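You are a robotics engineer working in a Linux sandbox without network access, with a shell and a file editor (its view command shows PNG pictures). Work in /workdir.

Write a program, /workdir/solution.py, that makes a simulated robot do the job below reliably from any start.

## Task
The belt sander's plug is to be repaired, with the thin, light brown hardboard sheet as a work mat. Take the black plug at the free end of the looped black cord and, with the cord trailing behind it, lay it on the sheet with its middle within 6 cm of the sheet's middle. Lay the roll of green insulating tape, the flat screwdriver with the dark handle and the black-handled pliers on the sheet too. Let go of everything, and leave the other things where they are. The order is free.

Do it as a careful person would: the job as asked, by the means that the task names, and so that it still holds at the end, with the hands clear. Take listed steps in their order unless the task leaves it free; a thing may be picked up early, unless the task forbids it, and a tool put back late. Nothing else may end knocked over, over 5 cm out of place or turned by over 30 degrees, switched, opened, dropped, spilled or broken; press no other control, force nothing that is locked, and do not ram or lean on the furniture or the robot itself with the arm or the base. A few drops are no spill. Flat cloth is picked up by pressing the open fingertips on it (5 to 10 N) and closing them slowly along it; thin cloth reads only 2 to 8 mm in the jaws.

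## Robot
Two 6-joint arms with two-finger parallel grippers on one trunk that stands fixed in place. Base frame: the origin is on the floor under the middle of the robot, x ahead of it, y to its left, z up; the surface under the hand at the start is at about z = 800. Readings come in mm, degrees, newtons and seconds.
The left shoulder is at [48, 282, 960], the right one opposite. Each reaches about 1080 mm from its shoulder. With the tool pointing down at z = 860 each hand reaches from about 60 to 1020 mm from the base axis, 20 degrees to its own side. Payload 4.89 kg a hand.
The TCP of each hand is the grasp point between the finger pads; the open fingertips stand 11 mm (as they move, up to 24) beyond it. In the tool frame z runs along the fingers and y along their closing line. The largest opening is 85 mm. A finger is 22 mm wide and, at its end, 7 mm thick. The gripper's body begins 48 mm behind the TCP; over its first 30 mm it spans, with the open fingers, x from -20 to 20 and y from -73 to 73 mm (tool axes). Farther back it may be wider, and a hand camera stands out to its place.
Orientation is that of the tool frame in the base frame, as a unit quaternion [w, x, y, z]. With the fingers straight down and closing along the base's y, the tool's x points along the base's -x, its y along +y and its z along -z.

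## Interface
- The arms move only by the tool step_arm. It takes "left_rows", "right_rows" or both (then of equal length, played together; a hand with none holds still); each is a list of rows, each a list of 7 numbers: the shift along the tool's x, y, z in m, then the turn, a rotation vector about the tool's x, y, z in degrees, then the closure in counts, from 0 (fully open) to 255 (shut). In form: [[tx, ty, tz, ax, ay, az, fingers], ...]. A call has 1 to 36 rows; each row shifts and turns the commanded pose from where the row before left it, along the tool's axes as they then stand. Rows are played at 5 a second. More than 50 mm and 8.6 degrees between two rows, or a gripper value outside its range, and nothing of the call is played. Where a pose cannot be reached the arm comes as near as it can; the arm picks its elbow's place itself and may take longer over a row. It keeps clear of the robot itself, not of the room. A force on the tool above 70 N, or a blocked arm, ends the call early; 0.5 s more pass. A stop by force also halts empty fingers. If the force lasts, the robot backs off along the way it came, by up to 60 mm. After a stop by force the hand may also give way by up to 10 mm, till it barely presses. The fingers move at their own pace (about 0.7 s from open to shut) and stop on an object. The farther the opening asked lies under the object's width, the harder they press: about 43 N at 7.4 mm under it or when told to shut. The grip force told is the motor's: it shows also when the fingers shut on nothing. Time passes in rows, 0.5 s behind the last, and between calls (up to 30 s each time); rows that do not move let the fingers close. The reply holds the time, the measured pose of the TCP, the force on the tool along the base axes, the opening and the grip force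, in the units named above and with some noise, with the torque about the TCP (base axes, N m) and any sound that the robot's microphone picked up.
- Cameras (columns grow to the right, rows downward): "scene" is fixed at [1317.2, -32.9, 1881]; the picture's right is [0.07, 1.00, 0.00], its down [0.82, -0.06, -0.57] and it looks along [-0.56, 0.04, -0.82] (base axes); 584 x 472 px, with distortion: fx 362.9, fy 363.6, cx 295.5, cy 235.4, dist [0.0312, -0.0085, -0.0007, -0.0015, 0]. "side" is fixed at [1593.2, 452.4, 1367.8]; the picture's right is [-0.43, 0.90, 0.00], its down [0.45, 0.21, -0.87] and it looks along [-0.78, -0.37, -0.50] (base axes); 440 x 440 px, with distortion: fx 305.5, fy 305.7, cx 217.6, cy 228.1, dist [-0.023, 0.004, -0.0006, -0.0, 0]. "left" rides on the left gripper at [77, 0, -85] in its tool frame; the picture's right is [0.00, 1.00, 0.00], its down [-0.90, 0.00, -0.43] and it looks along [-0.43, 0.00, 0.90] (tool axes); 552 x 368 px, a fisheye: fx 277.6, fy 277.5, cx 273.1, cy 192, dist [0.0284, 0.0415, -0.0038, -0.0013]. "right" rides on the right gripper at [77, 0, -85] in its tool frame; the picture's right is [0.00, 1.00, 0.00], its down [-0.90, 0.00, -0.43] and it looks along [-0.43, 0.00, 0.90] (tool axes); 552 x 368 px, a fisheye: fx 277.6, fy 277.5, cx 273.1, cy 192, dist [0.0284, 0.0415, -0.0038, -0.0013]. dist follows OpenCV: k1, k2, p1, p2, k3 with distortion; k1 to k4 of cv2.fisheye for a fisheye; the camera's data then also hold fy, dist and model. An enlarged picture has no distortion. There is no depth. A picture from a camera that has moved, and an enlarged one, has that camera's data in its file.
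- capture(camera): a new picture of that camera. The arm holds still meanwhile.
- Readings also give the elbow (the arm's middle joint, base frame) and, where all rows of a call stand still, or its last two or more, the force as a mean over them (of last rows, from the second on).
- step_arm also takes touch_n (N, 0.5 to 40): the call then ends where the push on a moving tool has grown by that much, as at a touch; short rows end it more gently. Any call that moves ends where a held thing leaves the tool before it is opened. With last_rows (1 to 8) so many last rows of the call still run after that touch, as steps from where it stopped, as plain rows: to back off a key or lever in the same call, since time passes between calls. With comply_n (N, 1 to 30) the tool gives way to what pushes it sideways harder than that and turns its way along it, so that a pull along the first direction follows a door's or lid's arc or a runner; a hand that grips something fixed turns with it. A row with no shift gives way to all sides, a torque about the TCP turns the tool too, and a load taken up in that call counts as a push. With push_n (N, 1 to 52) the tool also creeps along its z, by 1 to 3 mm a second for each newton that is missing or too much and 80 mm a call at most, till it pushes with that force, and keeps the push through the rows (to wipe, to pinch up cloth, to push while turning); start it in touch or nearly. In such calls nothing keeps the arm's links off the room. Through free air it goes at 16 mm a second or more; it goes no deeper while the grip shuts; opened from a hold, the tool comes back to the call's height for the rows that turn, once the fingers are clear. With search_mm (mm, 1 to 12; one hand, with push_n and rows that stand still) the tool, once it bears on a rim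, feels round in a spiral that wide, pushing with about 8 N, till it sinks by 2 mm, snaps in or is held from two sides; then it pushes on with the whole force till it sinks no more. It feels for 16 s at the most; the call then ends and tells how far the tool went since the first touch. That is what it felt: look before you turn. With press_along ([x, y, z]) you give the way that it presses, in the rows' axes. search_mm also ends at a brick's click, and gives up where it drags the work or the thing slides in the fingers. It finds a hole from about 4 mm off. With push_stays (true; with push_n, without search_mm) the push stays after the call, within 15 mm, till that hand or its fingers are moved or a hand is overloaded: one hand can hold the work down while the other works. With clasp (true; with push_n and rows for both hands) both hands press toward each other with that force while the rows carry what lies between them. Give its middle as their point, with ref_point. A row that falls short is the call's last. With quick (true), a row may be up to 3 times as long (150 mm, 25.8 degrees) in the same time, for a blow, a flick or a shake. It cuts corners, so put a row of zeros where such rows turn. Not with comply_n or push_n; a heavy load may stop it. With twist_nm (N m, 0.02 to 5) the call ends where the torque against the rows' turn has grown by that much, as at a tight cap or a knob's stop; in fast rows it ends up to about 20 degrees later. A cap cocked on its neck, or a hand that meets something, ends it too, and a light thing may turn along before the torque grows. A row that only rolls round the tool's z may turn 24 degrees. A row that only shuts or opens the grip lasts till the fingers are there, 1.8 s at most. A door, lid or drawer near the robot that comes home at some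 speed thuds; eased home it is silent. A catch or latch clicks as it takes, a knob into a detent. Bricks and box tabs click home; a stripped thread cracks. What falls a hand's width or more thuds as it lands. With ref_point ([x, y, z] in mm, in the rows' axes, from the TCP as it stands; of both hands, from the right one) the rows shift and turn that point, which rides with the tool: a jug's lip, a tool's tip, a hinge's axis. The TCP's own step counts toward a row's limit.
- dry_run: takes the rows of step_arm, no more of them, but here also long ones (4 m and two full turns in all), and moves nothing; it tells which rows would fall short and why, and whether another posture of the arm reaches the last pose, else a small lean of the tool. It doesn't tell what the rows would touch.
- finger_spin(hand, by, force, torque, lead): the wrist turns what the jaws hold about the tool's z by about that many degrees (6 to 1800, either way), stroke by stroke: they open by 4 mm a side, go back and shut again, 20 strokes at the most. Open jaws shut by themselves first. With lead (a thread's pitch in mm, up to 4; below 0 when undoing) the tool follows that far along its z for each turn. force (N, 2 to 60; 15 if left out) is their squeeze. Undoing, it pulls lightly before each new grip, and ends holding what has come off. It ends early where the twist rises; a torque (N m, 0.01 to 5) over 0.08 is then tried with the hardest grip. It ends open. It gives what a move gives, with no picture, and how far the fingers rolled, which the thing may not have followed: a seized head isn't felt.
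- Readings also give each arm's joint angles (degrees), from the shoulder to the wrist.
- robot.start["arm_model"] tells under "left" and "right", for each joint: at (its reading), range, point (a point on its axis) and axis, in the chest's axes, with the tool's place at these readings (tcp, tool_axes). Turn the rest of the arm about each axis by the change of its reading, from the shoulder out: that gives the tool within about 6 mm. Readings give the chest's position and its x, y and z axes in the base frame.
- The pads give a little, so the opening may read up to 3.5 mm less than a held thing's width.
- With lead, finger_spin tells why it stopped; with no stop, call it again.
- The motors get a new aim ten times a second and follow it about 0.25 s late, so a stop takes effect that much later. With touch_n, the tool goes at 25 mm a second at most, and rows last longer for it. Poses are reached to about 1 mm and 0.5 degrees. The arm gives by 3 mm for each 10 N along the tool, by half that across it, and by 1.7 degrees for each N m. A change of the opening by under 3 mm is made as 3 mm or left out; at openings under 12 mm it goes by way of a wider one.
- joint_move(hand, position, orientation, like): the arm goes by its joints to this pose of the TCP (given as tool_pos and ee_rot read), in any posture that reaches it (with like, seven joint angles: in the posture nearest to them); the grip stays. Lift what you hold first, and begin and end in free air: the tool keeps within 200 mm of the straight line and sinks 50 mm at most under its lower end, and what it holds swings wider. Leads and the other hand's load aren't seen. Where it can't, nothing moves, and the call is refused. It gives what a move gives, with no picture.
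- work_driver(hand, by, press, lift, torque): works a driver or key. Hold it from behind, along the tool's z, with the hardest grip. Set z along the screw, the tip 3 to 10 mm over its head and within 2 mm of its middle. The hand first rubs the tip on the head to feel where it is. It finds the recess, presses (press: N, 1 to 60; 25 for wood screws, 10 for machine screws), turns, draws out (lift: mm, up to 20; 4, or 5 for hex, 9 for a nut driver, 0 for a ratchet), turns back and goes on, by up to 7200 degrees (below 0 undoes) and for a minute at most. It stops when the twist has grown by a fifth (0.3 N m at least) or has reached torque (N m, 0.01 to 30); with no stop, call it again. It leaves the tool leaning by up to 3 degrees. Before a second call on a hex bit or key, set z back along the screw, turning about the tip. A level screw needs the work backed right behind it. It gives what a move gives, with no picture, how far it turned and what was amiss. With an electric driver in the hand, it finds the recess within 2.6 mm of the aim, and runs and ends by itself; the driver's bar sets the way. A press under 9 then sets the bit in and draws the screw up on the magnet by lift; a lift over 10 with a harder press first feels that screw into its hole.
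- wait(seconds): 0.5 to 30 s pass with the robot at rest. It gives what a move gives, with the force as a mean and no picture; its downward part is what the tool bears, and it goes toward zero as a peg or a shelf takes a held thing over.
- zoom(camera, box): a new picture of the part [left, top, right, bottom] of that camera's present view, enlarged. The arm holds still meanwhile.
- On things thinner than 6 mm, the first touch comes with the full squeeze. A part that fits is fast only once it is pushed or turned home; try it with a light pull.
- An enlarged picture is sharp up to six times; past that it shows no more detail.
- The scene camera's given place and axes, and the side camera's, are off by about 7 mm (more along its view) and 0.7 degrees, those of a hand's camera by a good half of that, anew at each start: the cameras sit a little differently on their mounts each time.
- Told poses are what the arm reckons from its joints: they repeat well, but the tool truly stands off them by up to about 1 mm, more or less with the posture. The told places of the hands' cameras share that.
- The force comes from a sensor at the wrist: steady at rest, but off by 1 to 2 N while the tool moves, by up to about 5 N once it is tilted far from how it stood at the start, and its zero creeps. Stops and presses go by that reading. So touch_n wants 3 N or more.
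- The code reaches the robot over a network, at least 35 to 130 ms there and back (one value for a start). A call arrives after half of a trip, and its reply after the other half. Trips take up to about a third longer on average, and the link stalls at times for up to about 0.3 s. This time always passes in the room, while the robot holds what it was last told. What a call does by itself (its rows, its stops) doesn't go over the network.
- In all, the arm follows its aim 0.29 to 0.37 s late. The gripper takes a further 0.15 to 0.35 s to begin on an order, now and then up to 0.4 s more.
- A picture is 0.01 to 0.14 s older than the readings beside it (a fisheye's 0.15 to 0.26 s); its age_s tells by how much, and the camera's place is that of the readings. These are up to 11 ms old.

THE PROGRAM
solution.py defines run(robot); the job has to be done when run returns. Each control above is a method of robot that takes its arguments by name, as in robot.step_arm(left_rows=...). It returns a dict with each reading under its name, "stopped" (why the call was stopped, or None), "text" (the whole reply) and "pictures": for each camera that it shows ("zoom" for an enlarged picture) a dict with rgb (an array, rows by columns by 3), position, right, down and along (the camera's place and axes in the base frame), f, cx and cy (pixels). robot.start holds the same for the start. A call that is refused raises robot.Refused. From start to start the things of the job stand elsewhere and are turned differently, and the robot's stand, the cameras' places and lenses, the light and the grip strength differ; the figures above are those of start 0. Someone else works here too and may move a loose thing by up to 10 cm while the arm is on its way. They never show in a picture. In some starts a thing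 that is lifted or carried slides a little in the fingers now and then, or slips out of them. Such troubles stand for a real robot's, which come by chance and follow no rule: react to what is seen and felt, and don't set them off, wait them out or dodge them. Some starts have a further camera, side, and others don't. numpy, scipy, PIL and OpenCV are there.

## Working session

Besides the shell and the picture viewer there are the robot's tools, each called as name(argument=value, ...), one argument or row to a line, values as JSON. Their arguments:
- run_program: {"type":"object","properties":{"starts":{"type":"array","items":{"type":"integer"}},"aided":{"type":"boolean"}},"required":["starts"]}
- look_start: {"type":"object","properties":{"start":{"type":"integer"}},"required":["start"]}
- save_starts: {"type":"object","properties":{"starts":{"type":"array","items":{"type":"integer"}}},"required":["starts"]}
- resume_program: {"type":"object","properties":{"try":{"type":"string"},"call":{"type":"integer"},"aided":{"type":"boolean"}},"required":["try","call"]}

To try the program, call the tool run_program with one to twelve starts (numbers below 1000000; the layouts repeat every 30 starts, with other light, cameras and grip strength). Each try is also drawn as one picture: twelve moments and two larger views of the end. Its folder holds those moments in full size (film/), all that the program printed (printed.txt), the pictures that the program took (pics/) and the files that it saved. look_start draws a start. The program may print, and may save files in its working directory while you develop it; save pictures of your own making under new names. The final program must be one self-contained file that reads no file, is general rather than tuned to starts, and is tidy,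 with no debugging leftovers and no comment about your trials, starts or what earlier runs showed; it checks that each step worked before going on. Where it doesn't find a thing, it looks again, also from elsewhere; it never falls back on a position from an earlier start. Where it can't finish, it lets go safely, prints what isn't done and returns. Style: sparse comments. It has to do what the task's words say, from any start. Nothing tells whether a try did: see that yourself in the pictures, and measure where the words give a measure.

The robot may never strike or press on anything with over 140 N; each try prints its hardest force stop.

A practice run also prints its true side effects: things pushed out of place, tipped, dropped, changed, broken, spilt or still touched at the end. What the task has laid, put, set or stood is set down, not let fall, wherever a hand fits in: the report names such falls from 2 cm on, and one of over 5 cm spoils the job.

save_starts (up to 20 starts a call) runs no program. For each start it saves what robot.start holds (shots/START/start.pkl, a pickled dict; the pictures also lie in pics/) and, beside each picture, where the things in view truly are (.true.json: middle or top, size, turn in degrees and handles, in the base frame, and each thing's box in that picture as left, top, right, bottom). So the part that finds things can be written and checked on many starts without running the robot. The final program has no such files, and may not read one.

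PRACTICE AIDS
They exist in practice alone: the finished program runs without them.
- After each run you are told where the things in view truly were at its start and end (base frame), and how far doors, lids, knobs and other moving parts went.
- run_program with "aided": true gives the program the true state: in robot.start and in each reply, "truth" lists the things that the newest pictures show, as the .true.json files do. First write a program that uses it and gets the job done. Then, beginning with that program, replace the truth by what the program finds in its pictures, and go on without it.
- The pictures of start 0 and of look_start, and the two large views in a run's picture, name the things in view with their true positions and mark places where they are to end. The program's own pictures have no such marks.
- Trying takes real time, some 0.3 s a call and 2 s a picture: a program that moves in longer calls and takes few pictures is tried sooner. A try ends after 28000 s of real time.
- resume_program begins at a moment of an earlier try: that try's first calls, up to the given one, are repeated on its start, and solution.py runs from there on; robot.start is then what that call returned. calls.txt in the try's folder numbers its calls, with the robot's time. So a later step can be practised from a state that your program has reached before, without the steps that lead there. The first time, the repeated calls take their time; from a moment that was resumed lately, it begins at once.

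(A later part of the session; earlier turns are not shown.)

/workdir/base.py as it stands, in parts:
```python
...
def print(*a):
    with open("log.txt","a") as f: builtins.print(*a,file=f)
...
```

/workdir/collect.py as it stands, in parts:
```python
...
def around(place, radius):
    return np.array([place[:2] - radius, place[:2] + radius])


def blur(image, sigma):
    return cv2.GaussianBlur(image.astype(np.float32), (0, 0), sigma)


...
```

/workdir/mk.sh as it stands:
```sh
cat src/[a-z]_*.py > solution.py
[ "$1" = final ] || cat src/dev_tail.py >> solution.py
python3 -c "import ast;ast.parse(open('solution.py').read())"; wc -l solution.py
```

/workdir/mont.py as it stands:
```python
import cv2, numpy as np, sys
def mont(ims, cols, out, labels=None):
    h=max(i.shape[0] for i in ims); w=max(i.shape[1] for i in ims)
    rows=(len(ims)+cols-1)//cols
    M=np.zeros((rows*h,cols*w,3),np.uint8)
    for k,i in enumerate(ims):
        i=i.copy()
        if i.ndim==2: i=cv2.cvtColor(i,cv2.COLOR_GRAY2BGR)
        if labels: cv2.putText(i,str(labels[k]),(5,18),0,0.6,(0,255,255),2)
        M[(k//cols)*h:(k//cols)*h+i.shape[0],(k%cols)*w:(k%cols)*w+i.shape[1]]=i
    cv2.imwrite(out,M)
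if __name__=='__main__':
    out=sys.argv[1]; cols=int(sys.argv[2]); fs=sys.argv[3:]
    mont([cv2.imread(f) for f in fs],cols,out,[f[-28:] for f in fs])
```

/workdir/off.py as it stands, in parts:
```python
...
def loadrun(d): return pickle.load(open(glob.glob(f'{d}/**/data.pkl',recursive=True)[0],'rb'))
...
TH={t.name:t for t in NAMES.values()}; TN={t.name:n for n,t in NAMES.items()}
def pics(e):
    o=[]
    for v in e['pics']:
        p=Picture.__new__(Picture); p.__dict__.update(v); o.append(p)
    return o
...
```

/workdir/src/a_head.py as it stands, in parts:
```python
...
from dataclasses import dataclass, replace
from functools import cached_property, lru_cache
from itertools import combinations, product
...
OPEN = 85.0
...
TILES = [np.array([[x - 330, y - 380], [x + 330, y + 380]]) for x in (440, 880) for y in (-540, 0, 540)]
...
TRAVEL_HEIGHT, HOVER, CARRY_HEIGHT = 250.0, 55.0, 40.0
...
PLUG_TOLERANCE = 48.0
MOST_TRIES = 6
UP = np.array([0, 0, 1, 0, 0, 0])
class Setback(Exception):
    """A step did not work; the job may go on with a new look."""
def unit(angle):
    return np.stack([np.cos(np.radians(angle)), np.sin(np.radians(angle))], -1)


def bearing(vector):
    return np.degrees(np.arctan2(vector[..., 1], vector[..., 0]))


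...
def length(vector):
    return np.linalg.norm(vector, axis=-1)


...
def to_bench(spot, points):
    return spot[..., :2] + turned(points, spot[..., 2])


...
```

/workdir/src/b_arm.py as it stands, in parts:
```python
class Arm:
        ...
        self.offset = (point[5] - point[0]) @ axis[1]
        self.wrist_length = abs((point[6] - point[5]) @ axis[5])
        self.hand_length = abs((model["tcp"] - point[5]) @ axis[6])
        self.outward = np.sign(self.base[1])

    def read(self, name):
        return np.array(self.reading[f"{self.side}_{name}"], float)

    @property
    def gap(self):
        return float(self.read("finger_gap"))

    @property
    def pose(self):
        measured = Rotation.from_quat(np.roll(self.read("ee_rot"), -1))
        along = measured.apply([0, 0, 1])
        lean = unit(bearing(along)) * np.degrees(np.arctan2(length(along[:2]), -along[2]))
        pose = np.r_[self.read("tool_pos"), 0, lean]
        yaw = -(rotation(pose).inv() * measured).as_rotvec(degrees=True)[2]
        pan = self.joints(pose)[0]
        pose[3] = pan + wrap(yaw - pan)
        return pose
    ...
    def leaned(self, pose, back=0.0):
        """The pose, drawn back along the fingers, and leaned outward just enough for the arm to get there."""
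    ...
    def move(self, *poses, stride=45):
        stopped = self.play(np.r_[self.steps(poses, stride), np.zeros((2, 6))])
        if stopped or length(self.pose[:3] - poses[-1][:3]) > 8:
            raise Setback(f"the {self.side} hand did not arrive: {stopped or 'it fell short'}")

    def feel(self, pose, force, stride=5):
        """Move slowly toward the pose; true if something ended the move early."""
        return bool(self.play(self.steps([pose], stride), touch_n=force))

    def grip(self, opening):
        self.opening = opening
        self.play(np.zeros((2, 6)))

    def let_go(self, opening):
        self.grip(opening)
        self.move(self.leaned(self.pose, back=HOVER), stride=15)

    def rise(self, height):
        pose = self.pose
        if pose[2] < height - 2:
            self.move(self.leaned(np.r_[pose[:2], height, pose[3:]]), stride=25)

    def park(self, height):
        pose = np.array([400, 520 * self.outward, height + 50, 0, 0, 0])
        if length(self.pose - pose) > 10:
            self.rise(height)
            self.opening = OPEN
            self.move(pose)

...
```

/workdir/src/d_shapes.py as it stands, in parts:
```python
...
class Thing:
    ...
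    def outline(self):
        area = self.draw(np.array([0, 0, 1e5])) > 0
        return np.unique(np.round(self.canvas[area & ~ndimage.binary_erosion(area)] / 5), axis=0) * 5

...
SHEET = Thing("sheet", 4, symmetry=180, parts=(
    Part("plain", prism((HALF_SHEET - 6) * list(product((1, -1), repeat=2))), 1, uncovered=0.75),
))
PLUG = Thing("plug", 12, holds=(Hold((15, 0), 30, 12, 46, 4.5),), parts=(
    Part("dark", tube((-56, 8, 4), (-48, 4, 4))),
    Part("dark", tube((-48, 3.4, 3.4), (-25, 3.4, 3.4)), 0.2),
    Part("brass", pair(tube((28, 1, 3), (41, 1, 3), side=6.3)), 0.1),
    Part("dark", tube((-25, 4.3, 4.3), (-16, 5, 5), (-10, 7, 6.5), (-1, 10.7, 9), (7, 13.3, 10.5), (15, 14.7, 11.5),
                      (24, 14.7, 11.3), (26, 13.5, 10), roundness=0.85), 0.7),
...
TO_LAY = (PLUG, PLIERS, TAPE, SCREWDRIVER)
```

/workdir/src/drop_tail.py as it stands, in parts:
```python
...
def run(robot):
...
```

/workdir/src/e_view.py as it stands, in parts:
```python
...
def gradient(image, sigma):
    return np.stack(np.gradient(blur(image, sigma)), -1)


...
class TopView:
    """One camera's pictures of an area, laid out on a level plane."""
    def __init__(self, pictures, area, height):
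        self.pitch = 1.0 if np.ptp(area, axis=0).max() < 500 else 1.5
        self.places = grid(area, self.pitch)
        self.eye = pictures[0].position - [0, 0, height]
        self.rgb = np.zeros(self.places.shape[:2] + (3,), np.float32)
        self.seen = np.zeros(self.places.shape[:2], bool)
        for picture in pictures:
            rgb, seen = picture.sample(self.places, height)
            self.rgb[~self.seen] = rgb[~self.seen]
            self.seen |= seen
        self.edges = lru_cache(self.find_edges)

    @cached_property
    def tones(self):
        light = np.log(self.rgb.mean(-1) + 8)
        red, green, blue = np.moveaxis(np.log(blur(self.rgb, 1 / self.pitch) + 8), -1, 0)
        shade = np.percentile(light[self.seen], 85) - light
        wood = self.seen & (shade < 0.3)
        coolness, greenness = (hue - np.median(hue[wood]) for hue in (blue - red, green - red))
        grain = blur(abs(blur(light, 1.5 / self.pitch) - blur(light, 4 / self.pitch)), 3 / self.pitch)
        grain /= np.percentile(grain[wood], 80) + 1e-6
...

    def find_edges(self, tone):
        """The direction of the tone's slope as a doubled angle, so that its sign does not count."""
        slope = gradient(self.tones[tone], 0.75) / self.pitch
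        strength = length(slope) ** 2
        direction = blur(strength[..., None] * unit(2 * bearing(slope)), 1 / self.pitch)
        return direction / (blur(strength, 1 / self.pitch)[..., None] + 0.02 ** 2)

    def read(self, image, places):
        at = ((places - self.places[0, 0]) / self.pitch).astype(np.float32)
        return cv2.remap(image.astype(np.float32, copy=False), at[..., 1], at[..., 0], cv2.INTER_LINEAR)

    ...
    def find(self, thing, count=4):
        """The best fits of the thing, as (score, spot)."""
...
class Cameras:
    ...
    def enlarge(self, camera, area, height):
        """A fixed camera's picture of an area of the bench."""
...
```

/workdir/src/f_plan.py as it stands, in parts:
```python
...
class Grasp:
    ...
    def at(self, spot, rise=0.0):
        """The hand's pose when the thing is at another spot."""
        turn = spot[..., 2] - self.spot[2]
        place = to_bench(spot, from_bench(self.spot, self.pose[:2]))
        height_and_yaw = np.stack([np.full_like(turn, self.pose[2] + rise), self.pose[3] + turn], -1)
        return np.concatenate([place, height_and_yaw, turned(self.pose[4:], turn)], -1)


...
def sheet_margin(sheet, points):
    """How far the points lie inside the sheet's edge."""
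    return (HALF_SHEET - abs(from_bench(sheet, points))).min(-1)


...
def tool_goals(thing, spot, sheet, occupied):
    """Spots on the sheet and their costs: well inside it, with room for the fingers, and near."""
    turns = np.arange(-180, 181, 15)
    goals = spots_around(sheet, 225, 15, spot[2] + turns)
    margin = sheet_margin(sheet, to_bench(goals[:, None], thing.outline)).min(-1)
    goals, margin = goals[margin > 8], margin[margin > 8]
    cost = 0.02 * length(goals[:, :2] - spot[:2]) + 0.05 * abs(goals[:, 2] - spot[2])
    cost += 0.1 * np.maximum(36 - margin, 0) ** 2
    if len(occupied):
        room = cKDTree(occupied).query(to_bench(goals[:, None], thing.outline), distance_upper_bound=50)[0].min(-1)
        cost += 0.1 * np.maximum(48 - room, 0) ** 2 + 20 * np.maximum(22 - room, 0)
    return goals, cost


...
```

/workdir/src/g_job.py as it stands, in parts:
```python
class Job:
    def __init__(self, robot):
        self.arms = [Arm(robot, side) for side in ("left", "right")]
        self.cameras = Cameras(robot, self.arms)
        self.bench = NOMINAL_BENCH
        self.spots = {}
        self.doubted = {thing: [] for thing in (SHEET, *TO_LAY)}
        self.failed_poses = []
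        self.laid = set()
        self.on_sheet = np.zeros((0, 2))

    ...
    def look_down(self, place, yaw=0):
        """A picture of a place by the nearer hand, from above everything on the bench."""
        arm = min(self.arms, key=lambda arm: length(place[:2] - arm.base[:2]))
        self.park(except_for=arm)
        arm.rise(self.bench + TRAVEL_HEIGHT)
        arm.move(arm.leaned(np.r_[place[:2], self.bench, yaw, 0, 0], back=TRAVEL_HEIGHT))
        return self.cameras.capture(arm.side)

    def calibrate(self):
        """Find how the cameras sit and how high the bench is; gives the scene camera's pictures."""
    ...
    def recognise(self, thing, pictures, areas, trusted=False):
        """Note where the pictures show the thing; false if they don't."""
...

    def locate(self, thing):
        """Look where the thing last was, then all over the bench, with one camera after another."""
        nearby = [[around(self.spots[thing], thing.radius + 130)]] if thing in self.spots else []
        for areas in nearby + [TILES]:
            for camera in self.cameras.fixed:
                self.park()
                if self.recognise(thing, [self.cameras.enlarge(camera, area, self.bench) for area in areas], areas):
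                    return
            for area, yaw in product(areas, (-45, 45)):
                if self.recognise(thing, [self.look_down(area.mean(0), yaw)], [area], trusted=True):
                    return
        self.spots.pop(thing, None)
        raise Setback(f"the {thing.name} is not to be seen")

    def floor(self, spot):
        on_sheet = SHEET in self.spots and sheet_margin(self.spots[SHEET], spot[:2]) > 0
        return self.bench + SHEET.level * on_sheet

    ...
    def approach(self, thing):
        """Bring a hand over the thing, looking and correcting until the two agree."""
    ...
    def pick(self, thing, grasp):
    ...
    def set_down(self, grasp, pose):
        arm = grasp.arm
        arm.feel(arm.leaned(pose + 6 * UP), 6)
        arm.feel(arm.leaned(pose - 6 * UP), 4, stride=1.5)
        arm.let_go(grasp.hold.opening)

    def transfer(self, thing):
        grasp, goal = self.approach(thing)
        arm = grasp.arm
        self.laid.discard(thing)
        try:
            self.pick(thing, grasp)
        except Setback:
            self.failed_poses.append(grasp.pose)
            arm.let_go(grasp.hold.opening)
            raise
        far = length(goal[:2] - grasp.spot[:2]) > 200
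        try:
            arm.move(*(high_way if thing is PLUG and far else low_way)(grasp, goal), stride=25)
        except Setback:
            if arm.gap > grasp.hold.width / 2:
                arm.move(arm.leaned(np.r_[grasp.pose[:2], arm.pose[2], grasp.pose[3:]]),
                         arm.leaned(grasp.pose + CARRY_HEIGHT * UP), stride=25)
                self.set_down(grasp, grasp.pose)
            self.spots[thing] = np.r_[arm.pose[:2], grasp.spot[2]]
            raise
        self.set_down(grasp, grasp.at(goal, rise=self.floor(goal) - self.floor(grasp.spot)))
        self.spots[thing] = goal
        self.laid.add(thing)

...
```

View /workdir/my/a.png

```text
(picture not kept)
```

```bash
cd /workdir && for d in runs/013_start3 runs/014_start30 runs/014_start41 runs/014_start47 runs/013_start9; do echo $d; ls $d | head; done; f=$(find runs/013_start9 -name log.txt); cat $f | cut -c1-170 | head -120
```

```text
runs/013_start3
log.txt
pics
printed.txt
solution.py
runs/014_start30
log.txt
pics
printed.txt
solution.py
runs/014_start41
log.txt
pics
printed.txt
solution.py
runs/014_start47
log.txt
pics
printed.txt
solution.py
runs/013_start9
bag.png
calls.txt
data.pkl
film
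film.png
log.txt
pics
printed.txt
solution.py
  2.7   r 10  [ 400. -520. 1100.] gap 85.1 F [ 0.  0. -0.] M [-0.07, 0.05, 0.01] 
  4.4   l 5  [ 560.  260. 1050.] gap 85.1 F [0. 0. 0.] M [-0.05, 0.03, 0.01] 
  7.7   l 13  [536. 212. 929.] gap 85.1 F [1. 1. 0.] M [-0.19, 0.07, 0.01] 
 13.0   l 23  [537. 308. 929.] gap 85.1 F [ 0. -0.  1.] M [0.06, 0.06, 0.0] 
 15.2   l 7  [ 536.  308. 1050.] gap 85.1 F [-0.  0.  0.] M [0.02, -0.03, 0.02] 
 18.5   l 13  [ 400.  520. 1100.] gap 85.1 F [ 1.  0. -0.] M [-0.02, 0.13, -0.01] 
 21.1   r 9  [ 561. -259. 1049.] gap 85.1 F [-0. -0. -0.] M [0.01, -0.06, 0.0] 
 24.4   r 13  [ 536. -308.  930.] gap 85.1 F [ 0. -0.  0.] M [-0.01, 0.02, -0.01] 
 29.8   r 23  [ 537. -212.  929.] gap 85.1 F [ 0. -1. -0.] M [0.07, -0.02, 0.02] 
 31.9   r 7  [ 536. -212. 1050.] gap 85.1 F [ 0. -0. -1.] M [-0.03, -0.06, 0.0] 
 35.2   r 13  [ 401. -521. 1100.] gap 85.1 F [ 0.  1. -0.] M [-0.11, 0.03, -0.01] 
 35.2 SEE sheet scene 6 z1793 True 0.92/0.13 [832.  41.  28.] err [0. 1. 0.]
 35.2 SEE screwdriver scene 6 z1793 True 0.76/0.23 [ 343. -201.  262.] err [-2.  2.  1.]
 35.2 SEE tape scene 6 z1793 True 0.94/0.02 [786. 345.   0.] err [-0.  1.  0.]
 35.2 SEE pliers scene 6 z1793 True 0.90/0.16 [1037.  404.  225.] err [1. 1. 1.]
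 35.2 SEE plug scene 6 z1793 True 0.54/0.34 [ 957. -406.   73.] err [1. 0. 1.]
 69.2   r 15  [ 935. -407. 1049.] gap 85.1 F [ 0.  0. -0.] M [-0.04, -0.03, 0.0] 
 69.2 SEE plug right 1 z1128 True 0.56/0.18 [ 958. -409.   73.] err [-2. -2.  1.]
 69.2 PLAN plug right 30 [ 962. -396.  829.   73.    1.    4.] pitch/roll [ 4. -0.] goal [832.  41.  73.] bench 800.3
102.9   r 15  [ 962. -400.  884.] gap 85.1 F [-0.  0.  0.] M [-0.04, -0.03, 0.0] 
102.9 SEE plug right 1 z965 True 0.54/0.20 [ 956. -409.   73.] err [-2. -0.  1.]
105.5   r 3  [ 958. -399.  874.] gap 46.4 F [0. 0. 0.] M [-0.06, 0.04, 0.0] 
108.4   r 10 T [ 961. -396.  830.] gap 46.4 F [0. 0. 0.] M [-0.06, 0.04, 0.01] 
110.3   r 2  [ 962. -396.  831.] gap 30.8 F [ 2. -0.  3.] M [-0.13, -0.05, 0.01] 
112.7   r 36  [ 980. -466.  985.] gap 0.0 F [ 0.  0. -1.] M [-0.01, 0.04, -0.01] STOP row 8 (right hand): the held thing left the tool heard: thud
112.7       moved belt sander plug [987.0, -443.0, 812.0] -30.0 89
112.7 PRINT Setback with the plug: the right hand did not arrive: stopped in row 8 (right hand): the held thing left the tool; the commanded pose is now the measured one.
114.6   r 5  [ 979. -466. 1050.] gap 0.0 F [ 1. -0. -0.] M [0.05, 0.07, 0.01] 
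118.0   r 12  [ 945. -465. 1048.] gap 0.0 F [ 1.  0. -0.] M [-0.03, 0.08, 0.01] 
118.0 SEE plug right 1 z1123 True 0.79/0.15 [ 986. -445.   61.] err [-2.  0.  1.]
118.0 PLAN plug right 30 [ 991. -435.  830.   61.    6.   10.] pitch/roll [12.  0.] goal [832.  41.  61.] bench 800.3
122.4   r 13  [ 986. -445.  884.] gap 84.7 F [ 0. -0.  0.] M [0.02, 0.01, 0.01] 
122.4 SEE plug right 1 z952 True 0.44/0.13 [ 986. -443.   61.] err [-0.  1.  1.]
124.9   r 3  [ 987. -441.  874.] gap 46.0 F [1. 0. 0.] M [-0.07, 0.09, 0.0] 
127.7   r 10 T [ 991. -433.  831.] gap 46.0 F [-0.  0.  1.] M [-0.04, -0.01, -0.01] 
130.2   r 2  [ 991. -433.  831.] gap 30.8 F [-0.  0.  0.] M [0.0, 0.0, -0.01] 
132.1   r 36  [1003. -469.  929.] gap 0.0 F [ 0. -0.  0.] M [0.01, 0.01, -0.01] STOP row 6 (right hand): the held thing left the tool
132.1       moved belt sander plug [987.0, -439.0, 812.0] -28.0 89
132.1 PRINT Setback with the plug: the right hand did not arrive: stopped in row 6 (right hand): the held thing left the tool; the commanded pose is now the measured one.
134.4   r 7  [1003. -469. 1051.] gap 0.0 F [ 0. -0. -0.] M [0.06, 0.0, 0.03] 
137.2   r 10  [ 960. -467. 1046.] gap 0.0 F [ 0.  0. -0.] M [-0.04, 0.04, 0.0] 
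137.2 SEE plug right 1 z1117 True 0.59/0.12 [ 987. -441.   62.] err [-1. -1. -0.]
137.2 PLAN plug right 30 [ 992. -431.  830.   62.    6.   11.] pitch/roll [12.  0.] goal [832.  41.  62.] bench 800.3
141.8   r 13  [ 987. -441.  884.] gap 84.7 F [0. 0. 0.] M [-0.01, 0.06, 0.02] 
141.8 SEE plug right 1 z952 True 0.50/0.15 [ 987. -440.   62.] err [-1. -0. -0.]
144.2   r 3  [ 988. -438.  874.] gap 46.0 F [-0.  0.  0.] M [-0.04, 0.0, -0.01] 
147.0   r 9 T [ 992. -430.  830.] gap 46.0 F [0. 0. 0.] M [-0.02, 0.02, 0.0] 
149.0   r 2  [ 992. -430.  830.] gap 30.8 F [0. 0. 0.] M [-0.03, 0.03, 0.0] 
157.1   r 36  [ 927. -297. 1410.] gap 30.8 F [ 1. -2. -1.] M [0.24, 0.04, 0.22] 
157.1       moved belt sander plug [936.0, -305.0, 1391.0] -41.0 115
165.3   r 36  [836.  50. 871.] gap 30.8 F [1. 1. 0.] M [-0.05, 0.05, -0.01] 
165.3       moved belt sander plug [831.0, 40.0, 852.0] -28.0 90
167.6   r 7 T [837.  50. 840.] gap 30.8 F [0. 0. 0.] M [-0.01, 0.01, -0.02] 
167.6       moved belt sander plug [832.0, 41.0, 821.0] -28.0 90
169.9   r 8 T [837.  51. 834.] gap 30.8 F [0. 0. 1.] M [0.0, 0.04, 0.0] STOP row 8 (right hand): touch
169.9       moved belt sander plug [833.0, 41.0, 816.0] -28.0 90
171.6   r 2  [837.  51. 834.] gap 46.4 F [0. 0. 0.] M [-0.05, 0.06, 0.03] 
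171.6       moved belt sander plug [832.0, 46.0, 816.0] -38.0 88
173.6   r 6  [832.  40. 888.] gap 46.4 F [ 0.  0. -0.] M [-0.05, 0.04, 0.0] 
176.3   r 9  [ 832.   42. 1050.] gap 46.0 F [ 0.  0. -1.] M [-0.02, 0.01, -0.01] 
180.8   r 18  [ 401. -521. 1099.] gap 85.1 F [ 0.  1. -0.] M [-0.11, 0.04, 0.01] 
180.8 SEE sheet scene 1 z1793 True 0.89/0.00 [833.  41.  28.] err [-1.  2.  0.]
180.8 SEE plug scene 1 z1793 True 0.81/0.08 [832.  46.  53.] err [-0.  0.  1.]
186.7   l 16  [ 977.  405. 1042.] gap 85.1 F [0. 1. 0.] M [-0.11, 0.05, -0.02] 
186.7 SEE pliers left 1 z1110 True 0.81/0.00 [1038.  404.  225.] err [-0.  2.  1.]
186.7 PLAN pliers left 50 [1031.  397.  824.   45.   17.   17.] pitch/roll [24. -0.] goal [863. 161. 210.] bench 800.3
192.1   l 12  [1015.  383.  875.] gap 85.1 F [ 1.  0. -0.] M [-0.06, 0.14, 0.06] 
192.1 SEE pliers left 1 z925 True 0.67/0.00 [1039.  407.  225.] err [-3.  1.  1.]
194.7   l 3  [1019.  386.  865.] gap 68.4 F [1. 1. 0.] M [-0.12, 0.1, 0.01] 
197.3   l 9 T [1033.  399.  824.] gap 68.4 F [1. 1. 1.] M [-0.15, 0.12, 0.02] 
199.8   l 2  [1032.  399.  825.] gap 48.6 F [2. 0. 0.] M [-0.09, 0.18, 0.03] 
204.5   l 19  [855. 156. 863.] gap 48.6 F [ 1.  0. -2.] M [-0.07, 0.22, 0.04] 
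204.5       moved pliers [857.0, 166.0, 846.0] -149.0 1
206.7   l 6 T [854. 156. 834.] gap 48.6 F [ 1.  0. -1.] M [-0.07, 0.17, 0.04] 
206.7       moved pliers [856.0, 167.0, 816.0] -149.0 1
208.8   l 8 T [855. 156. 829.] gap 48.6 F [ 0. -0. -1.] M [0.01, 0.08, 0.06] STOP row 7 (left hand): touch
208.8       moved pliers [857.0, 166.0, 812.0] -149.0 1
210.5   l 2  [855. 156. 829.] gap 68.0 F [ 1. -0.  0.] M [0.0, 0.08, 0.05] 
212.5   l 6  [835. 144. 879.] gap 68.0 F [1. 0. 0.] M [-0.01, 0.1, 0.03] 
215.2   l 9  [ 836.  144. 1050.] gap 68.0 F [0. 0. 0.] M [-0.03, 0.07, 0.01] 
219.0   l 15  [ 400.  520. 1103.] gap 84.7 F [1. 0. 1.] M [0.0, 0.11, 0.0] 
219.0 SEE sheet scene 1 z1793 True 0.86/0.00 [833.  41.  28.] err [-0.  1.  0.]
219.0 SEE plug scene 1 z1793 True 0.77/0.37 [832.  46.  53.] err [-1.  1.  1.]
219.0 SEE pliers scene 1 z1793 True 0.90/0.00 [862. 159. 211.] err [ 1.  0. -0.]
225.8   l 12  [ 785.  344. 1051.] gap 84.7 F [ 1.  0. -0.] M [-0.06, 0.1, 0.0] 
225.8 SEE tape left 1 z1140 True 0.90/0.00 [786. 345.   0.] err [-1.  1.  0.]
225.8 PLAN tape left 61 [786. 345. 821.   0.   0.   0.] pitch/roll [0. 0.] goal [713.  71.   0.] bench 800.3
228.9   l 7  [787. 345. 876.] gap 84.7 F [-0.  0. -0.] M [-0.08, -0.02, 0.01] 
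228.9 SEE tape left 1 z965 True 0.86/0.00 [786. 346.   0.] err [-0.  1.  0.]
230.7   l 3  [784. 346. 866.] gap 82.1 F [0. 0. 0.] M [-0.02, 0.05, 0.0] 
233.4   l 9 T [786. 346. 821.] gap 82.1 F [ 0.  0. -0.] M [-0.03, 0.06, 0.01] 
235.9   l 2  [786. 346. 821.] gap 60.8 F [0. 0. 0.] M [-0.06, 0.03, 0.01] 
240.6   l 19  [713.  71. 861.] gap 60.8 F [ 0. -0. -0.] M [0.03, 0.09, 0.0] 
240.6       moved insulating tape [712.0, 72.0, 849.0] -161.0 0
242.7   l 6 T [712.  71. 831.] gap 60.8 F [ 1.  1. -0.] M [-0.13, 0.1, 0.01] 
242.7       moved insulating tape [711.0, 71.0, 819.0] -161.0 0
244.7   l 8 T [713.  70. 825.] gap 60.8 F [1. 1. 1.] M [-0.12, 0.09, 0.0] STOP row 7 (left hand): touch
244.7       moved insulating tape [712.0, 70.0, 814.0] -161.0 0
246.6   l 2  [713.  70. 825.] gap 82.8 F [0. 1. 1.] M [-0.09, 0.09, 0.0] 
248.6   l 6  [713.  70. 880.] gap 82.8 F [1. 0. 0.] M [-0.04, 0.09, -0.03] 
251.3   l 9  [ 713.   70. 1051.] gap 82.8 F [0. 0. 1.] M [-0.01, 0.04, -0.02] 
255.2   l 15  [ 402.  520. 1100.] gap 85.1 F [1. 0. 0.] M [-0.06, 0.09, -0.02] 
255.2 SEE sheet scene 1 z1793 True 0.88/0.00 [833.  41.  28.] err [0. 2. 0.]
255.2 SEE plug scene 1 z1793 True 0.79/0.36 [832.  46.  53.] err [-1.  1.  1.]
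255.2 SEE tape scene 1 z1793 True 0.92/0.00 [713.  70.   0.] err [-1.  1.  0.]
255.2 SEE pliers scene 1 z1793 True 0.91/0.00 [862. 159. 212.] err [ 1. -0.  1.]
262.3   r 10  [ 343. -201. 1050.] gap 85.1 F [ 0. -0.  0.] M [0.02, -0.01, 0.02] 
262.3 SEE screwdriver right 1 z1136 True 0.61/0.14 [ 340. -205.  260.] err [ 2. -0. -1.]
262.3 PLAN screwdriver right 31 [ 349. -158.  827.   80.    0.    0.] pitch/roll [0. 0.] goal [818. -79. 215.] bench 800.3
267.5   r 15  [ 349. -159.  882.] gap 85.1 F [0. 0. 0.] M [-0.09, 0.03, 0.0] 
267.5 SEE screwdriver right 1 z968 True 0.58/0.00 [ 340. -204.  260.] err [ 1. -1. -1.]
269.9   r 3  [ 348. -156.  872.] gap 52.1 F [0. 0. 0.] M [-0.05, 0.05, 0.0] 
272.5   r 9 T [ 349. -156.  827.] gap 52.1 F [ 0.  0. -0.] M [-0.1, 0.01, 0.0] 
274.4   r 2  [ 349. -156.  827.] gap 30.4 F [0. 0. 1.] M [-0.06, 0.0, 0.0] 
276.4   r 29  [ 432. -138.  866.] gap 0.0 F [-0.  0.  0.] M [-0.05, -0.06, 0.0] STOP row 7 (right hand): the held thing left the tool
276.4       moved flat screwdriver [362.0, -199.0, 813.0] -99.0 5
276.4 PRINT Setback with the screwdriver: the right hand did not arrive: stopped in row 7 (right hand): the held thing left the tool; the commanded pose is now the measur
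279.3   r 10  [ 432. -138. 1050.] gap 0.0 F [ 0.  0. -1.] M [-0.07, 0.07, 0.0] 
282.5   r 12  [ 432. -138. 1050.] gap 0.0 F [ 0. -0. -0.] M [-0.01, 0.02, 0.0] 
282.5 SEE screwdriver right 1 z1136 True 0.72/0.00 [ 361. -199.  262.] err [ 0. -1.  1.]
```

```bash
cd /workdir && for d in runs/013_start3 runs/014_start30 runs/014_start41 runs/014_start47; do echo $d; cat $d/printed.txt; tail -8 $d/log.txt | cut -c1-200; ls $d/pics | wc -l; done; cat runs/013_start9/printed.txt
```

```text
runs/013_start3
 21.7   r 9  [ 560. -260. 1050.] gap 85.3 F [-0. -0.  0.] M [0.04, -0.05, -0.01] 
 25.2   r 13  [ 537. -308.  930.] gap 85.3 F [-1. -1.  0.] M [0.12, -0.13, -0.06] 
 30.6   r 23  [ 536. -212.  929.] gap 85.3 F [2. 0. 0.] M [-0.03, 0.21, -0.09] 
 32.9   r 7  [ 536. -212. 1051.] gap 85.3 F [2. 1. 0.] M [-0.09, 0.23, -0.11] 
 36.2   r 13  [ 398. -519. 1100.] gap 85.3 F [ 0. -0. -0.] M [0.01, 0.03, 0.01] 
 36.2 SEE sheet scene 6 z1623 True 0.89/0.18 [876.   2. 176.] err [1. 1. 1.]
 36.2 SEE screwdriver scene 6 z1623 True 0.76/0.26 [496. 166. 116.] err [ 2. -1. -3.]
 36.2 SEE tape scene 6 z1623 True 0.89/0.02 [696. 392.   0.] err [-0.  0.  0.]
32
runs/014_start30
 22.1   r 9  [ 560. -260. 1050.] gap 85.2 F [-0. -1. -0.] M [0.13, -0.02, 0.01] 
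 25.7   r 13  [ 536. -308.  930.] gap 85.2 F [0. 1. 1.] M [-0.16, 0.09, 0.01] 
 31.2   r 23  [ 537. -212.  929.] gap 85.2 F [ 0. -1. -0.] M [0.15, 0.01, 0.03] 
 33.6   r 7  [ 536. -212. 1050.] gap 85.2 F [ 0. -1. -0.] M [0.1, -0.03, 0.02] 
 37.0   r 13  [ 400. -520. 1100.] gap 85.2 F [0. 0. 0.] M [-0.01, 0.04, 0.0] 
 37.0 SEE sheet scene 6 z1649 True 0.88/0.12 [806. -34.  57.] err [ 2. -2. -0.]
 37.0 SEE screwdriver scene 6 z1649 True 0.47/0.29 [312.  19. 164.] err [-1. -3. -3.]
 37.0 SEE tape scene 6 z1649 True 0.88/0.02 [564. 302.   0.] err [1. 1. 0.]
32
runs/014_start41
 25.9   r 13  [ 537. -308.  930.] gap 85.3 F [-2.  1.  2.] M [-0.18, -0.16, -0.08] 
 31.4   r 23  [ 536. -212.  929.] gap 85.3 F [-1. -1.  1.] M [0.17, -0.09, 0.07] 
 33.8   r 7  [ 536. -212. 1051.] gap 85.3 F [-1.  0.  1.] M [0.04, -0.06, 0.01] 
 37.1   r 13  [ 400. -520. 1100.] gap 85.3 F [-0.  1.  1.] M [-0.1, 0.0, 0.01] 
 37.1 SEE sheet scene 6 z1990 True 0.87/0.18 [762.  95.  98.] err [ 2. -1.  0.]
 37.1 SEE screwdriver scene 6 z1990 True 0.67/0.24 [ 470. -135.  259.] err [1. 2. 2.]
 37.1 SEE tape scene 6 z1990 True 0.87/0.02 [722. 450.   0.] err [-1.  0.  0.]
 37.1 SEE pliers scene 6 z1990 True 0.76/0.17 [1024.  610.  179.] err [ 1. -0.  0.]
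32
runs/014_start47
 25.0   r 13  [ 537. -308.  930.] gap 85.1 F [-1.  0.  0.] M [0.0, -0.16, -0.08] 
 30.4   r 23  [ 536. -212.  930.] gap 85.1 F [2. 1. 2.] M [-0.02, 0.21, -0.06] 
 32.6   r 7  [ 536. -212. 1050.] gap 85.1 F [1. 1. 1.] M [-0.07, 0.15, -0.06] 
 35.9   r 13  [ 399. -520. 1100.] gap 85.1 F [ 0.  0. -1.] M [0.01, 0.08, 0.0] 
 35.9 SEE sheet scene 6 z1511 True 0.94/0.14 [875.  44.  26.] err [ 1. -0. -1.]
 35.9 SEE screwdriver scene 6 z1511 True 0.77/0.40 [492. 102.  23.] err [-0. -2. -3.]
 35.9 SEE tape scene 6 z1511 True 0.92/0.03 [652. 391.   0.] err [ 1. -2.  0.]
 35.9 SEE pliers scene 6 z1511 True 0.78/0.27 [1038.  530.  108.] err [-1. -4.  0.]
32
Setback with the plug: the right hand did not arrive: stopped in row 8 (right hand): the held thing left the tool; the commanded pose is now the measured one.
Setback with the plug: the right hand did not arrive: stopped in row 6 (right hand): the held thing left the tool; the commanded pose is now the measured one.
Setback with the screwdriver: the right hand did not arrive: stopped in row 7 (right hand): the held thing left the tool; the commanded pose is now the measured one.
Everything lies on the sheet.
```

```bash
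cd /workdir && free -m; cat /sys/fs/cgroup/memory.max /sys/fs/cgroup/memory.peak /sys/fs/cgroup/memory.events 2>/dev/null; nproc; df -h /workdir /tmp | cat; du -sh runs; cat off.py; cat reeval.py
```

```text
               total        used        free      shared  buff/cache   available
Mem:            3984         282        3783          13          86        3702
Swap:              0           0           0
2
Filesystem      Size  Used Avail Use% Mounted on
/dev/vda        252G  2.5G   79G   4% /
/dev/vda        252G  2.5G   79G   4% /
1.1G	runs
import pickle,types,glob,time,os,sys
from mont import mont
for f in sorted(glob.glob('src/[a-z]_*.py')): exec(compile(open(f).read(),f,'exec'))
np.set_printoptions(precision=1,suppress=True,linewidth=200)
START=pickle.load(open('shots/1/start.pkl','rb'))
def loadrun(d): return pickle.load(open(glob.glob(f'{d}/**/data.pkl',recursive=True)[0],'rb'))
def pic(e,mounts={}):
    arms=[]
    for s in ('left','right'):
        a=Arm(types.SimpleNamespace(start=START),s); a.reading=e['read'][s]; arms.append(a)
    return Picture(e['cam'],e['data'],mounts.get(e['cam'],np.zeros(6)),arms)
def u8(rgb,seen=None):
    o=np.clip(rgb[...,::-1],0,255).astype(np.uint8).copy()
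    if seen is not None: o[~seen]=o[~seen]*0.6+[70,0,0]
    return o
NAMES={'belt sander plug':PLUG,'pliers':PLIERS,'flat screwdriver':SCREWDRIVER,'insulating tape':TAPE,'hardboard panel':SHEET}
def true(t):
    th=NAMES[t['name']]; s=np.r_[t['centre'][:2],t['yaw']+(90 if th is PLUG else 0)]
    if th is PLIERS: s[:2]+=8*unit(s[2]+90)
    return s
def judge(f,t):
    th=NAMES[t['name']]; s=true(t); f=sorted(f,key=lambda x:-x[0])
    ok=lambda p: length(p[:2]-s[:2])<20 and abs(wrap(p[2]-s[2],th.symmetry))<30
    g=[x for x in f if ok(x[1])]; b=[x for x in f if not ok(x[1]) and (length(x[1][:2]-s[:2])>th.radius)]
    e='%.2f#%d(%+.0f,%+.0f,%+.0f)'%(g[0][0],g[0][2] if len(g[0])>2 else 0,*from_bench(s,g[0][1][:2]),wrap(g[0][1][2]-s[2],th.symmetry)) if g else 'MISS'
    return '%s %s/%.2f%s'%(th.name[:4],e,b[0][0] if b else 0,' !!' if not ok(f[0][1]) else '')
TH={t.name:t for t in NAMES.values()}; TN={t.name:n for n,t in NAMES.items()}
def pics(e):
    o=[]
    for v in e['pics']:
        p=Picture.__new__(Picture); p.__dict__.update(v); o.append(p)
    return o
def terms(v,th,s):
    out=[]
    def tr(fr,ev,arg):
        if fr.f_code.co_name!='fit': return None
        if ev=='return': out.append([int(100*fr.f_locals[k][0,0]) for k in('filled','apart','outlined','in_view')])
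        return tr
    for sh in v.silhouettes(th,s):
        sys.settrace(tr); v.fit([sh],s[None]); sys.settrace(None)
    return out
def crop(v,th,s,img=None):
    R=th.radius*1.25+15; sc=v.fit(v.silhouettes(th,s),s[None])[0]
    G=grid([[-R,-R*0.8],[R,R*0.8]],R/130); im=u8(v.read(v.rgb*1.5 if img is None else np.dstack([img]*3),to_bench(s,G)),v.read(v.seen,to_bench(s,G))>0.5)
    for pr in v.silhouettes(th,s):
        for q in pr.points[2]: im[tuple(np.clip(((q-G[0,0])/(R/130)).astype(int),0,np.array(im.shape[:2])-1))]=(0,255,255)
    cv2.putText(im,'%.2f'%sc,(2,14),0,0.5,(255,255,0),2)
    for k,t in enumerate(terms(v,th,s)): cv2.putText(im,' '.join(map(str,t)),(2,222+k*15),0,0.45,(255,255,255),1)
    return im
exec(open('off.py').read())
things=sys.argv[1].split(',')
for d in sys.argv[2:]:
    out=[]
    for e in loadrun(d):
        if e['thing'] not in things and things!=['all']: continue
        th=TH[e['thing']]; t=e['T'].get(TN[th.name]); z=e['bench']+th.level+(4 if t and th is not SHEET and t['centre'][2]-{'plug':812,'pliers':808,'tape':809,'screwdriver':813}[th.name]>2 else 0)
        f=[x for a in e['areas'] for x in TopView(pics(e),a,z).find(th)]
        out.append(e['pics'][0]['camera'][0]+':'+judge(f,t).replace('#0',''))
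    print(d,' | '.join(out))
```

```bash
cd /workdir && for d in runs/013_start3 runs/013_start1 runs/013_start2 runs/013_start4 runs/013_start5 runs/013_start9 runs/014_start30 runs/014_start31 runs/014_start41 runs/014_start47 runs/014_start42; do echo $d $(stat -c %y $d/solution.py | cut -c12-19) log $(stat -c %y $d/log.txt| cut -c12-19) printed $(stat -c %y $d/printed.txt| cut -c12-19) pics $(ls -tr $d/pics/*.png | sed -n '1p;5p;16p;17p' | xargs stat -c %y | cut -c12-19 | tr '\n' ' '); done
```

```text
runs/013_start3 09:59:26 log 10:01:46 printed 09:59:26 pics 00:00:00 00:00:00 00:00:00
runs/013_start1 09:59:02 log 10:23:21 printed 10:23:11 pics 00:00:00 00:00:00 00:00:00 00:00:00
runs/013_start2 09:59:04 log 10:23:46 printed 10:23:39 pics 00:00:00 00:00:00 00:00:00 00:00:00
runs/013_start4 09:58:39 log 10:23:19 printed 10:23:10 pics 00:00:00 00:00:00 00:00:00 00:00:00
runs/013_start5 09:59:03 log 10:23:03 printed 10:22:54 pics 00:00:00 00:00:00 00:00:00 00:00:00
runs/013_start9 09:58:39 log 10:24:36 printed 10:24:28 pics 00:00:00 00:00:00 00:00:00 00:00:00
runs/014_start30 10:28:17 log 10:30:30 printed 10:28:18 pics 00:00:00 00:00:00 00:00:00
runs/014_start31 10:27:58 log 10:43:49 printed 10:43:42 pics 00:00:00 00:00:00 00:00:00 00:00:00
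runs/014_start41 10:28:17 log 10:30:26 printed 10:28:18 pics 00:00:00 00:00:00 00:00:00
runs/014_start47 10:28:17 log 10:30:57 printed 10:28:17 pics 00:00:00 00:00:00 00:00:00
runs/014_start42 10:27:58 log 10:44:34 printed 10:44:28 pics 00:00:00 00:00:00 00:00:00 00:00:00
```

```bash
cd /workdir && python3 - <<'E'
import re
p='src/e_view.py'; s=open(p).read()
s=s.replace("        self.edges = lru_cache(self.find_edges)\n","        self.known_edges = {}\n")
old=s[s.index("    def find_edges"):s.index("    def read(")]
new='''    def edges(self, tone):
        """The direction of the tone's slope as a doubled angle, so that its sign does not count."""
        if tone not in self.known_edges:
            slope = gradient(self.tones[tone], 0.75) / self.pitch
            strength = length(slope) ** 2
            direction = blur(strength[..., None] * unit(2 * bearing(slope)), 1 / self.pitch)
            self.known_edges[tone] = direction / (blur(strength, 1 / self.pitch)[..., None] + 0.02 ** 2)
        return self.known_edges[tone]

'''
s=s.replace(old,new); open(p,'w').write(s)
p='src/a_head.py'; s=open(p).read(); s=s.replace("cached_property, lru_cache","cached_property"); open(p,'w').write(s)
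E
python3 mem.py; cat > prof.py <<'E'
exec(open('off.py').read())
import cProfile,pstats
D=loadrun('runs/013_start9')
def go():
  for e in D[:5]:
    th=TH[e['thing']]
    f=[x for a in e['areas'] for x in TopView(pics(e),a,800+th.level).find(th)]
cProfile.run('go()','/tmp/p'); pstats.Stats('/tmp/p').sort_stats('cumtime').print_stats(22)
E
python3 prof.py | cut -c1-140 | tail -26
```

```text
rss 126
sheet 6 3.0s [3, 39]
screwdriver 6 6.4s [3, 44]
tape 6 1.0s [4, 40]
pliers 6 8.4s [4, 49]
plug 6 12.8s [5, 49]
plug 1 0.9s [5, 25]
plug 1 0.9s [5, 21]
plug 1 1.0s [5, 25]
plan plug 0.1s [5, 5]
plan pliers 0.7s [5, 195]
plan tape 0.8s [5, 105]
plan screwdriver 0.3s [5, 139]
rss 375

   ncalls  tottime  percall  cumtime  percall filename:lineno(function)
        1    0.000    0.000   27.815   27.815 {built-in method builtins.exec}
        1    0.000    0.000   27.815   27.815 <string>:1(<module>)
        1    0.002    0.002   27.815   27.815 /workdir/prof.py:4(go)
       30    0.225    0.007   25.685    0.856 src/e_view.py:104(find)
     1266    0.097    0.000   17.392    0.014 src/e_view.py:92(rough_fit)
     1266    0.074    0.000   16.589    0.013 {built-in method builtins.sum}
     7224    0.016    0.000   16.515    0.002 src/e_view.py:101(<genexpr>)
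     5958   16.499    0.003   16.499    0.003 {filter2D}
     1386    0.007    0.000    4.035    0.003 src/e_view.py:57(silhouettes)
     1386    0.174    0.000    3.945    0.003 src/d_shapes.py:78(silhouettes)
     2922    0.333    0.000    3.318    0.001 src/d_shapes.py:87(__init__)
      120    0.011    0.000    3.262    0.027 src/e_view.py:80(refine)
      820    0.104    0.000    2.913    0.004 src/e_view.py:60(fit)
       30    0.549    0.018    2.128    0.071 src/e_view.py:20(__init__)
      180    0.024    0.000    1.557    0.009 src/c_cam.py:35(sample)
    11688    0.027    0.000    1.467    0.000 src/d_shapes.py:90(<genexpr>)
      180    0.843    0.005    1.012    0.006 src/c_cam.py:19(pixels)
    13890    0.641    0.000    0.910    0.000 src/a_head.py:54(turned)
     8772    0.382    0.000    0.822    0.000 src/e_view.py:53(read)
```

```bash
cd /workdir && cp -r src src_bak14 && python3 - <<'E'
p='src/f_plan.py'; s=open(p).read()
s=s.replace("""    margin = sheet_margin(sheet, to_bench(goals[:, None], thing.outline)).min(-1)
""","""    hull = cv2.convexHull(thing.outline.astype(np.float32))[:, 0]
    margin = sheet_margin(sheet, to_bench(goals[:, None], hull)).min(-1)
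""")
open(p,'w').write(s)

p='src/b_arm.py'; s=open(p).read()
s=s.replace("""    @property
    def pose(self):""","""    @property
    def holding(self):
        return self.opening == 0 and self.gap > 3

    @property
    def pose(self):""")
s=s.replace("""        self.grip(opening)
        self.move(self.leaned(self.pose, back=HOVER), stride=15)
""","""        self.grip(opening)
        self.move(self.leaned(self.pose, back=HOVER), stride=15)

    def unload(self, floor):
        \"\"\"Lower whatever is still in the fingers till it rests, and let go of it.\"\"\"
        if self.holding:
            pose = self.pose
            self.feel(self.leaned(np.r_[pose[:2], floor, pose[3:]]), 5)
            self.let_go(min(self.gap + 16, OPEN))
""")
open(p,'w').write(s)

p='src/g_job.py'; s=open(p).read()
s=s.replace("        self.laid = set()\n","        self.laid, self.done = [], set()\n")
i=s.index("    def transfer(")
s=s[:i]+'''    def carry(self, thing, grasp, goal):
        arm = grasp.arm
        far = length(goal[:2] - grasp.spot[:2]) > 200
        try:
            arm.move(*(high_way if thing is PLUG and far else low_way)(grasp, goal), stride=25)
            if not arm.holding:
                raise Setback(f"the {thing.name} is not in the fingers")
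        except Setback:
            if arm.holding:
                arm.move(arm.leaned(np.r_[grasp.pose[:2], arm.pose[2], grasp.pose[3:]]),
                         arm.leaned(grasp.pose + CARRY_HEIGHT * UP), stride=25)
                self.set_down(grasp, grasp.pose)
            self.spots[thing] = np.r_[arm.pose[:2], grasp.spot[2]]
            raise

    def transfer(self, thing):
        grasp, goal = self.approach(thing)
        self.laid.discard(thing)
        try:
            self.pick(thing, grasp)
        except Setback:
            self.failed_poses.append(grasp.pose)
            grasp.arm.let_go(grasp.hold.opening)
            raise
        self.carry(thing, grasp, goal)
        self.set_down(grasp, grasp.at(goal, rise=self.floor(goal) - self.floor(grasp.spot)))
        self.spots[thing] = goal
        self.laid.add(thing)

    def lies_well(self, thing):
        spot, sheet = self.spots[thing], self.spots[SHEET]
        if thing is PLUG:
            return length(spot[:2] - sheet[:2]) < PLUG_TOLERANCE
        return sheet_margin(sheet, to_bench(spot, thing.outline)).min() > 2

    def review(self):
        """Look at all that has been laid; only what is seen to lie well counts as done."""
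        self.done.clear()
        self.locate(SHEET)
        self.done.update(thing for thing in self.laid if self.search(thing) and self.lies_well(thing))

    def work(self):
        pictures = self.calibrate()
        for thing in (SHEET, *TO_LAY[::-1]):
            self.recognise(thing, pictures, TILES)
        tries = dict.fromkeys(TO_LAY, 0)
        while left := [thing for thing in TO_LAY if thing not in self.done and tries[thing] < MOST_TRIES]:
            tries[left[0]] += 1
            if SHEET not in self.spots:
                self.locate(SHEET)
            try:
                self.transfer(left[0])
                self.review()
            except Setback as setback:
                print(f"Setback with the {left[0].name}: {setback}.")
                for arm in self.arms:
                    arm.unload(self.bench)


def run(robot):
    job = Job(robot)
    for stage in (job.work, job.park):
        try:
            stage()
        except Setback as setback:
            print(f"Cannot go on: {setback}.")
    undone = [thing.name for thing in TO_LAY if thing not in job.done]
    print(f"Not laid on the sheet: {', '.join(undone)}." if undone else "Everything lies on the sheet.")
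'''
s=s.replace("self.laid, self.done = [], set()","self.laid, self.done = set(), set()")
old=s[s.index("    def locate("):s.index("    def floor(")]
new='''    def search(self, thing):
        """Look where the thing last was, then all over the bench, with one camera after another."""
        nearby = [[around(self.spots[thing], thing.radius + 130)]] if thing in self.spots else []
        for areas in nearby + [TILES]:
            for camera in self.cameras.fixed:
                self.park()
                if self.recognise(thing, [self.cameras.enlarge(camera, area, self.bench) for area in areas], areas):
                    return True
            for area, yaw in product(areas, (-45, 45)):
                if self.recognise(thing, [self.look_down(area.mean(0), yaw)], [area], trusted=True):
                    return True
        self.spots.pop(thing, None)
        return False

    def locate(self, thing):
        if not self.search(thing):
            raise Setback(f"the {thing.name} is not to be seen")

'''
s=s.replace(old,new)
open(p,'w').write(s)
E
python3 mem.py | tail -5; sh mk.sh
```

```text
plan plug 0.0s [5, 5]
plan pliers 0.3s [5, 29]
plan tape 0.6s [5, 28]
plan screwdriver 0.2s [5, 19]
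rss 186
963 solution.py
```

```bash
cd /workdir && python3 - <<'E'
p='src/g_job.py'; s=open(p).read()
s=s.replace("""        for arm in self.arms:
            if arm is not except_for:""","""        for arm in self.arms:
            arm.unload(self.bench)
            if arm is not except_for:""")
s=s.replace("""{setback}.")
                for arm in self.arms:
                    arm.unload(self.bench)
""","""{setback}.")
""")
open(p,'w').write(s)
E
sh mk.sh; (for i in $(seq 1 240); do free -m | awk '/Mem/{print $3}'; sleep 10; done > /workdir/my/mem.txt 2>/dev/null &)
```

```text
962 solution.py
```

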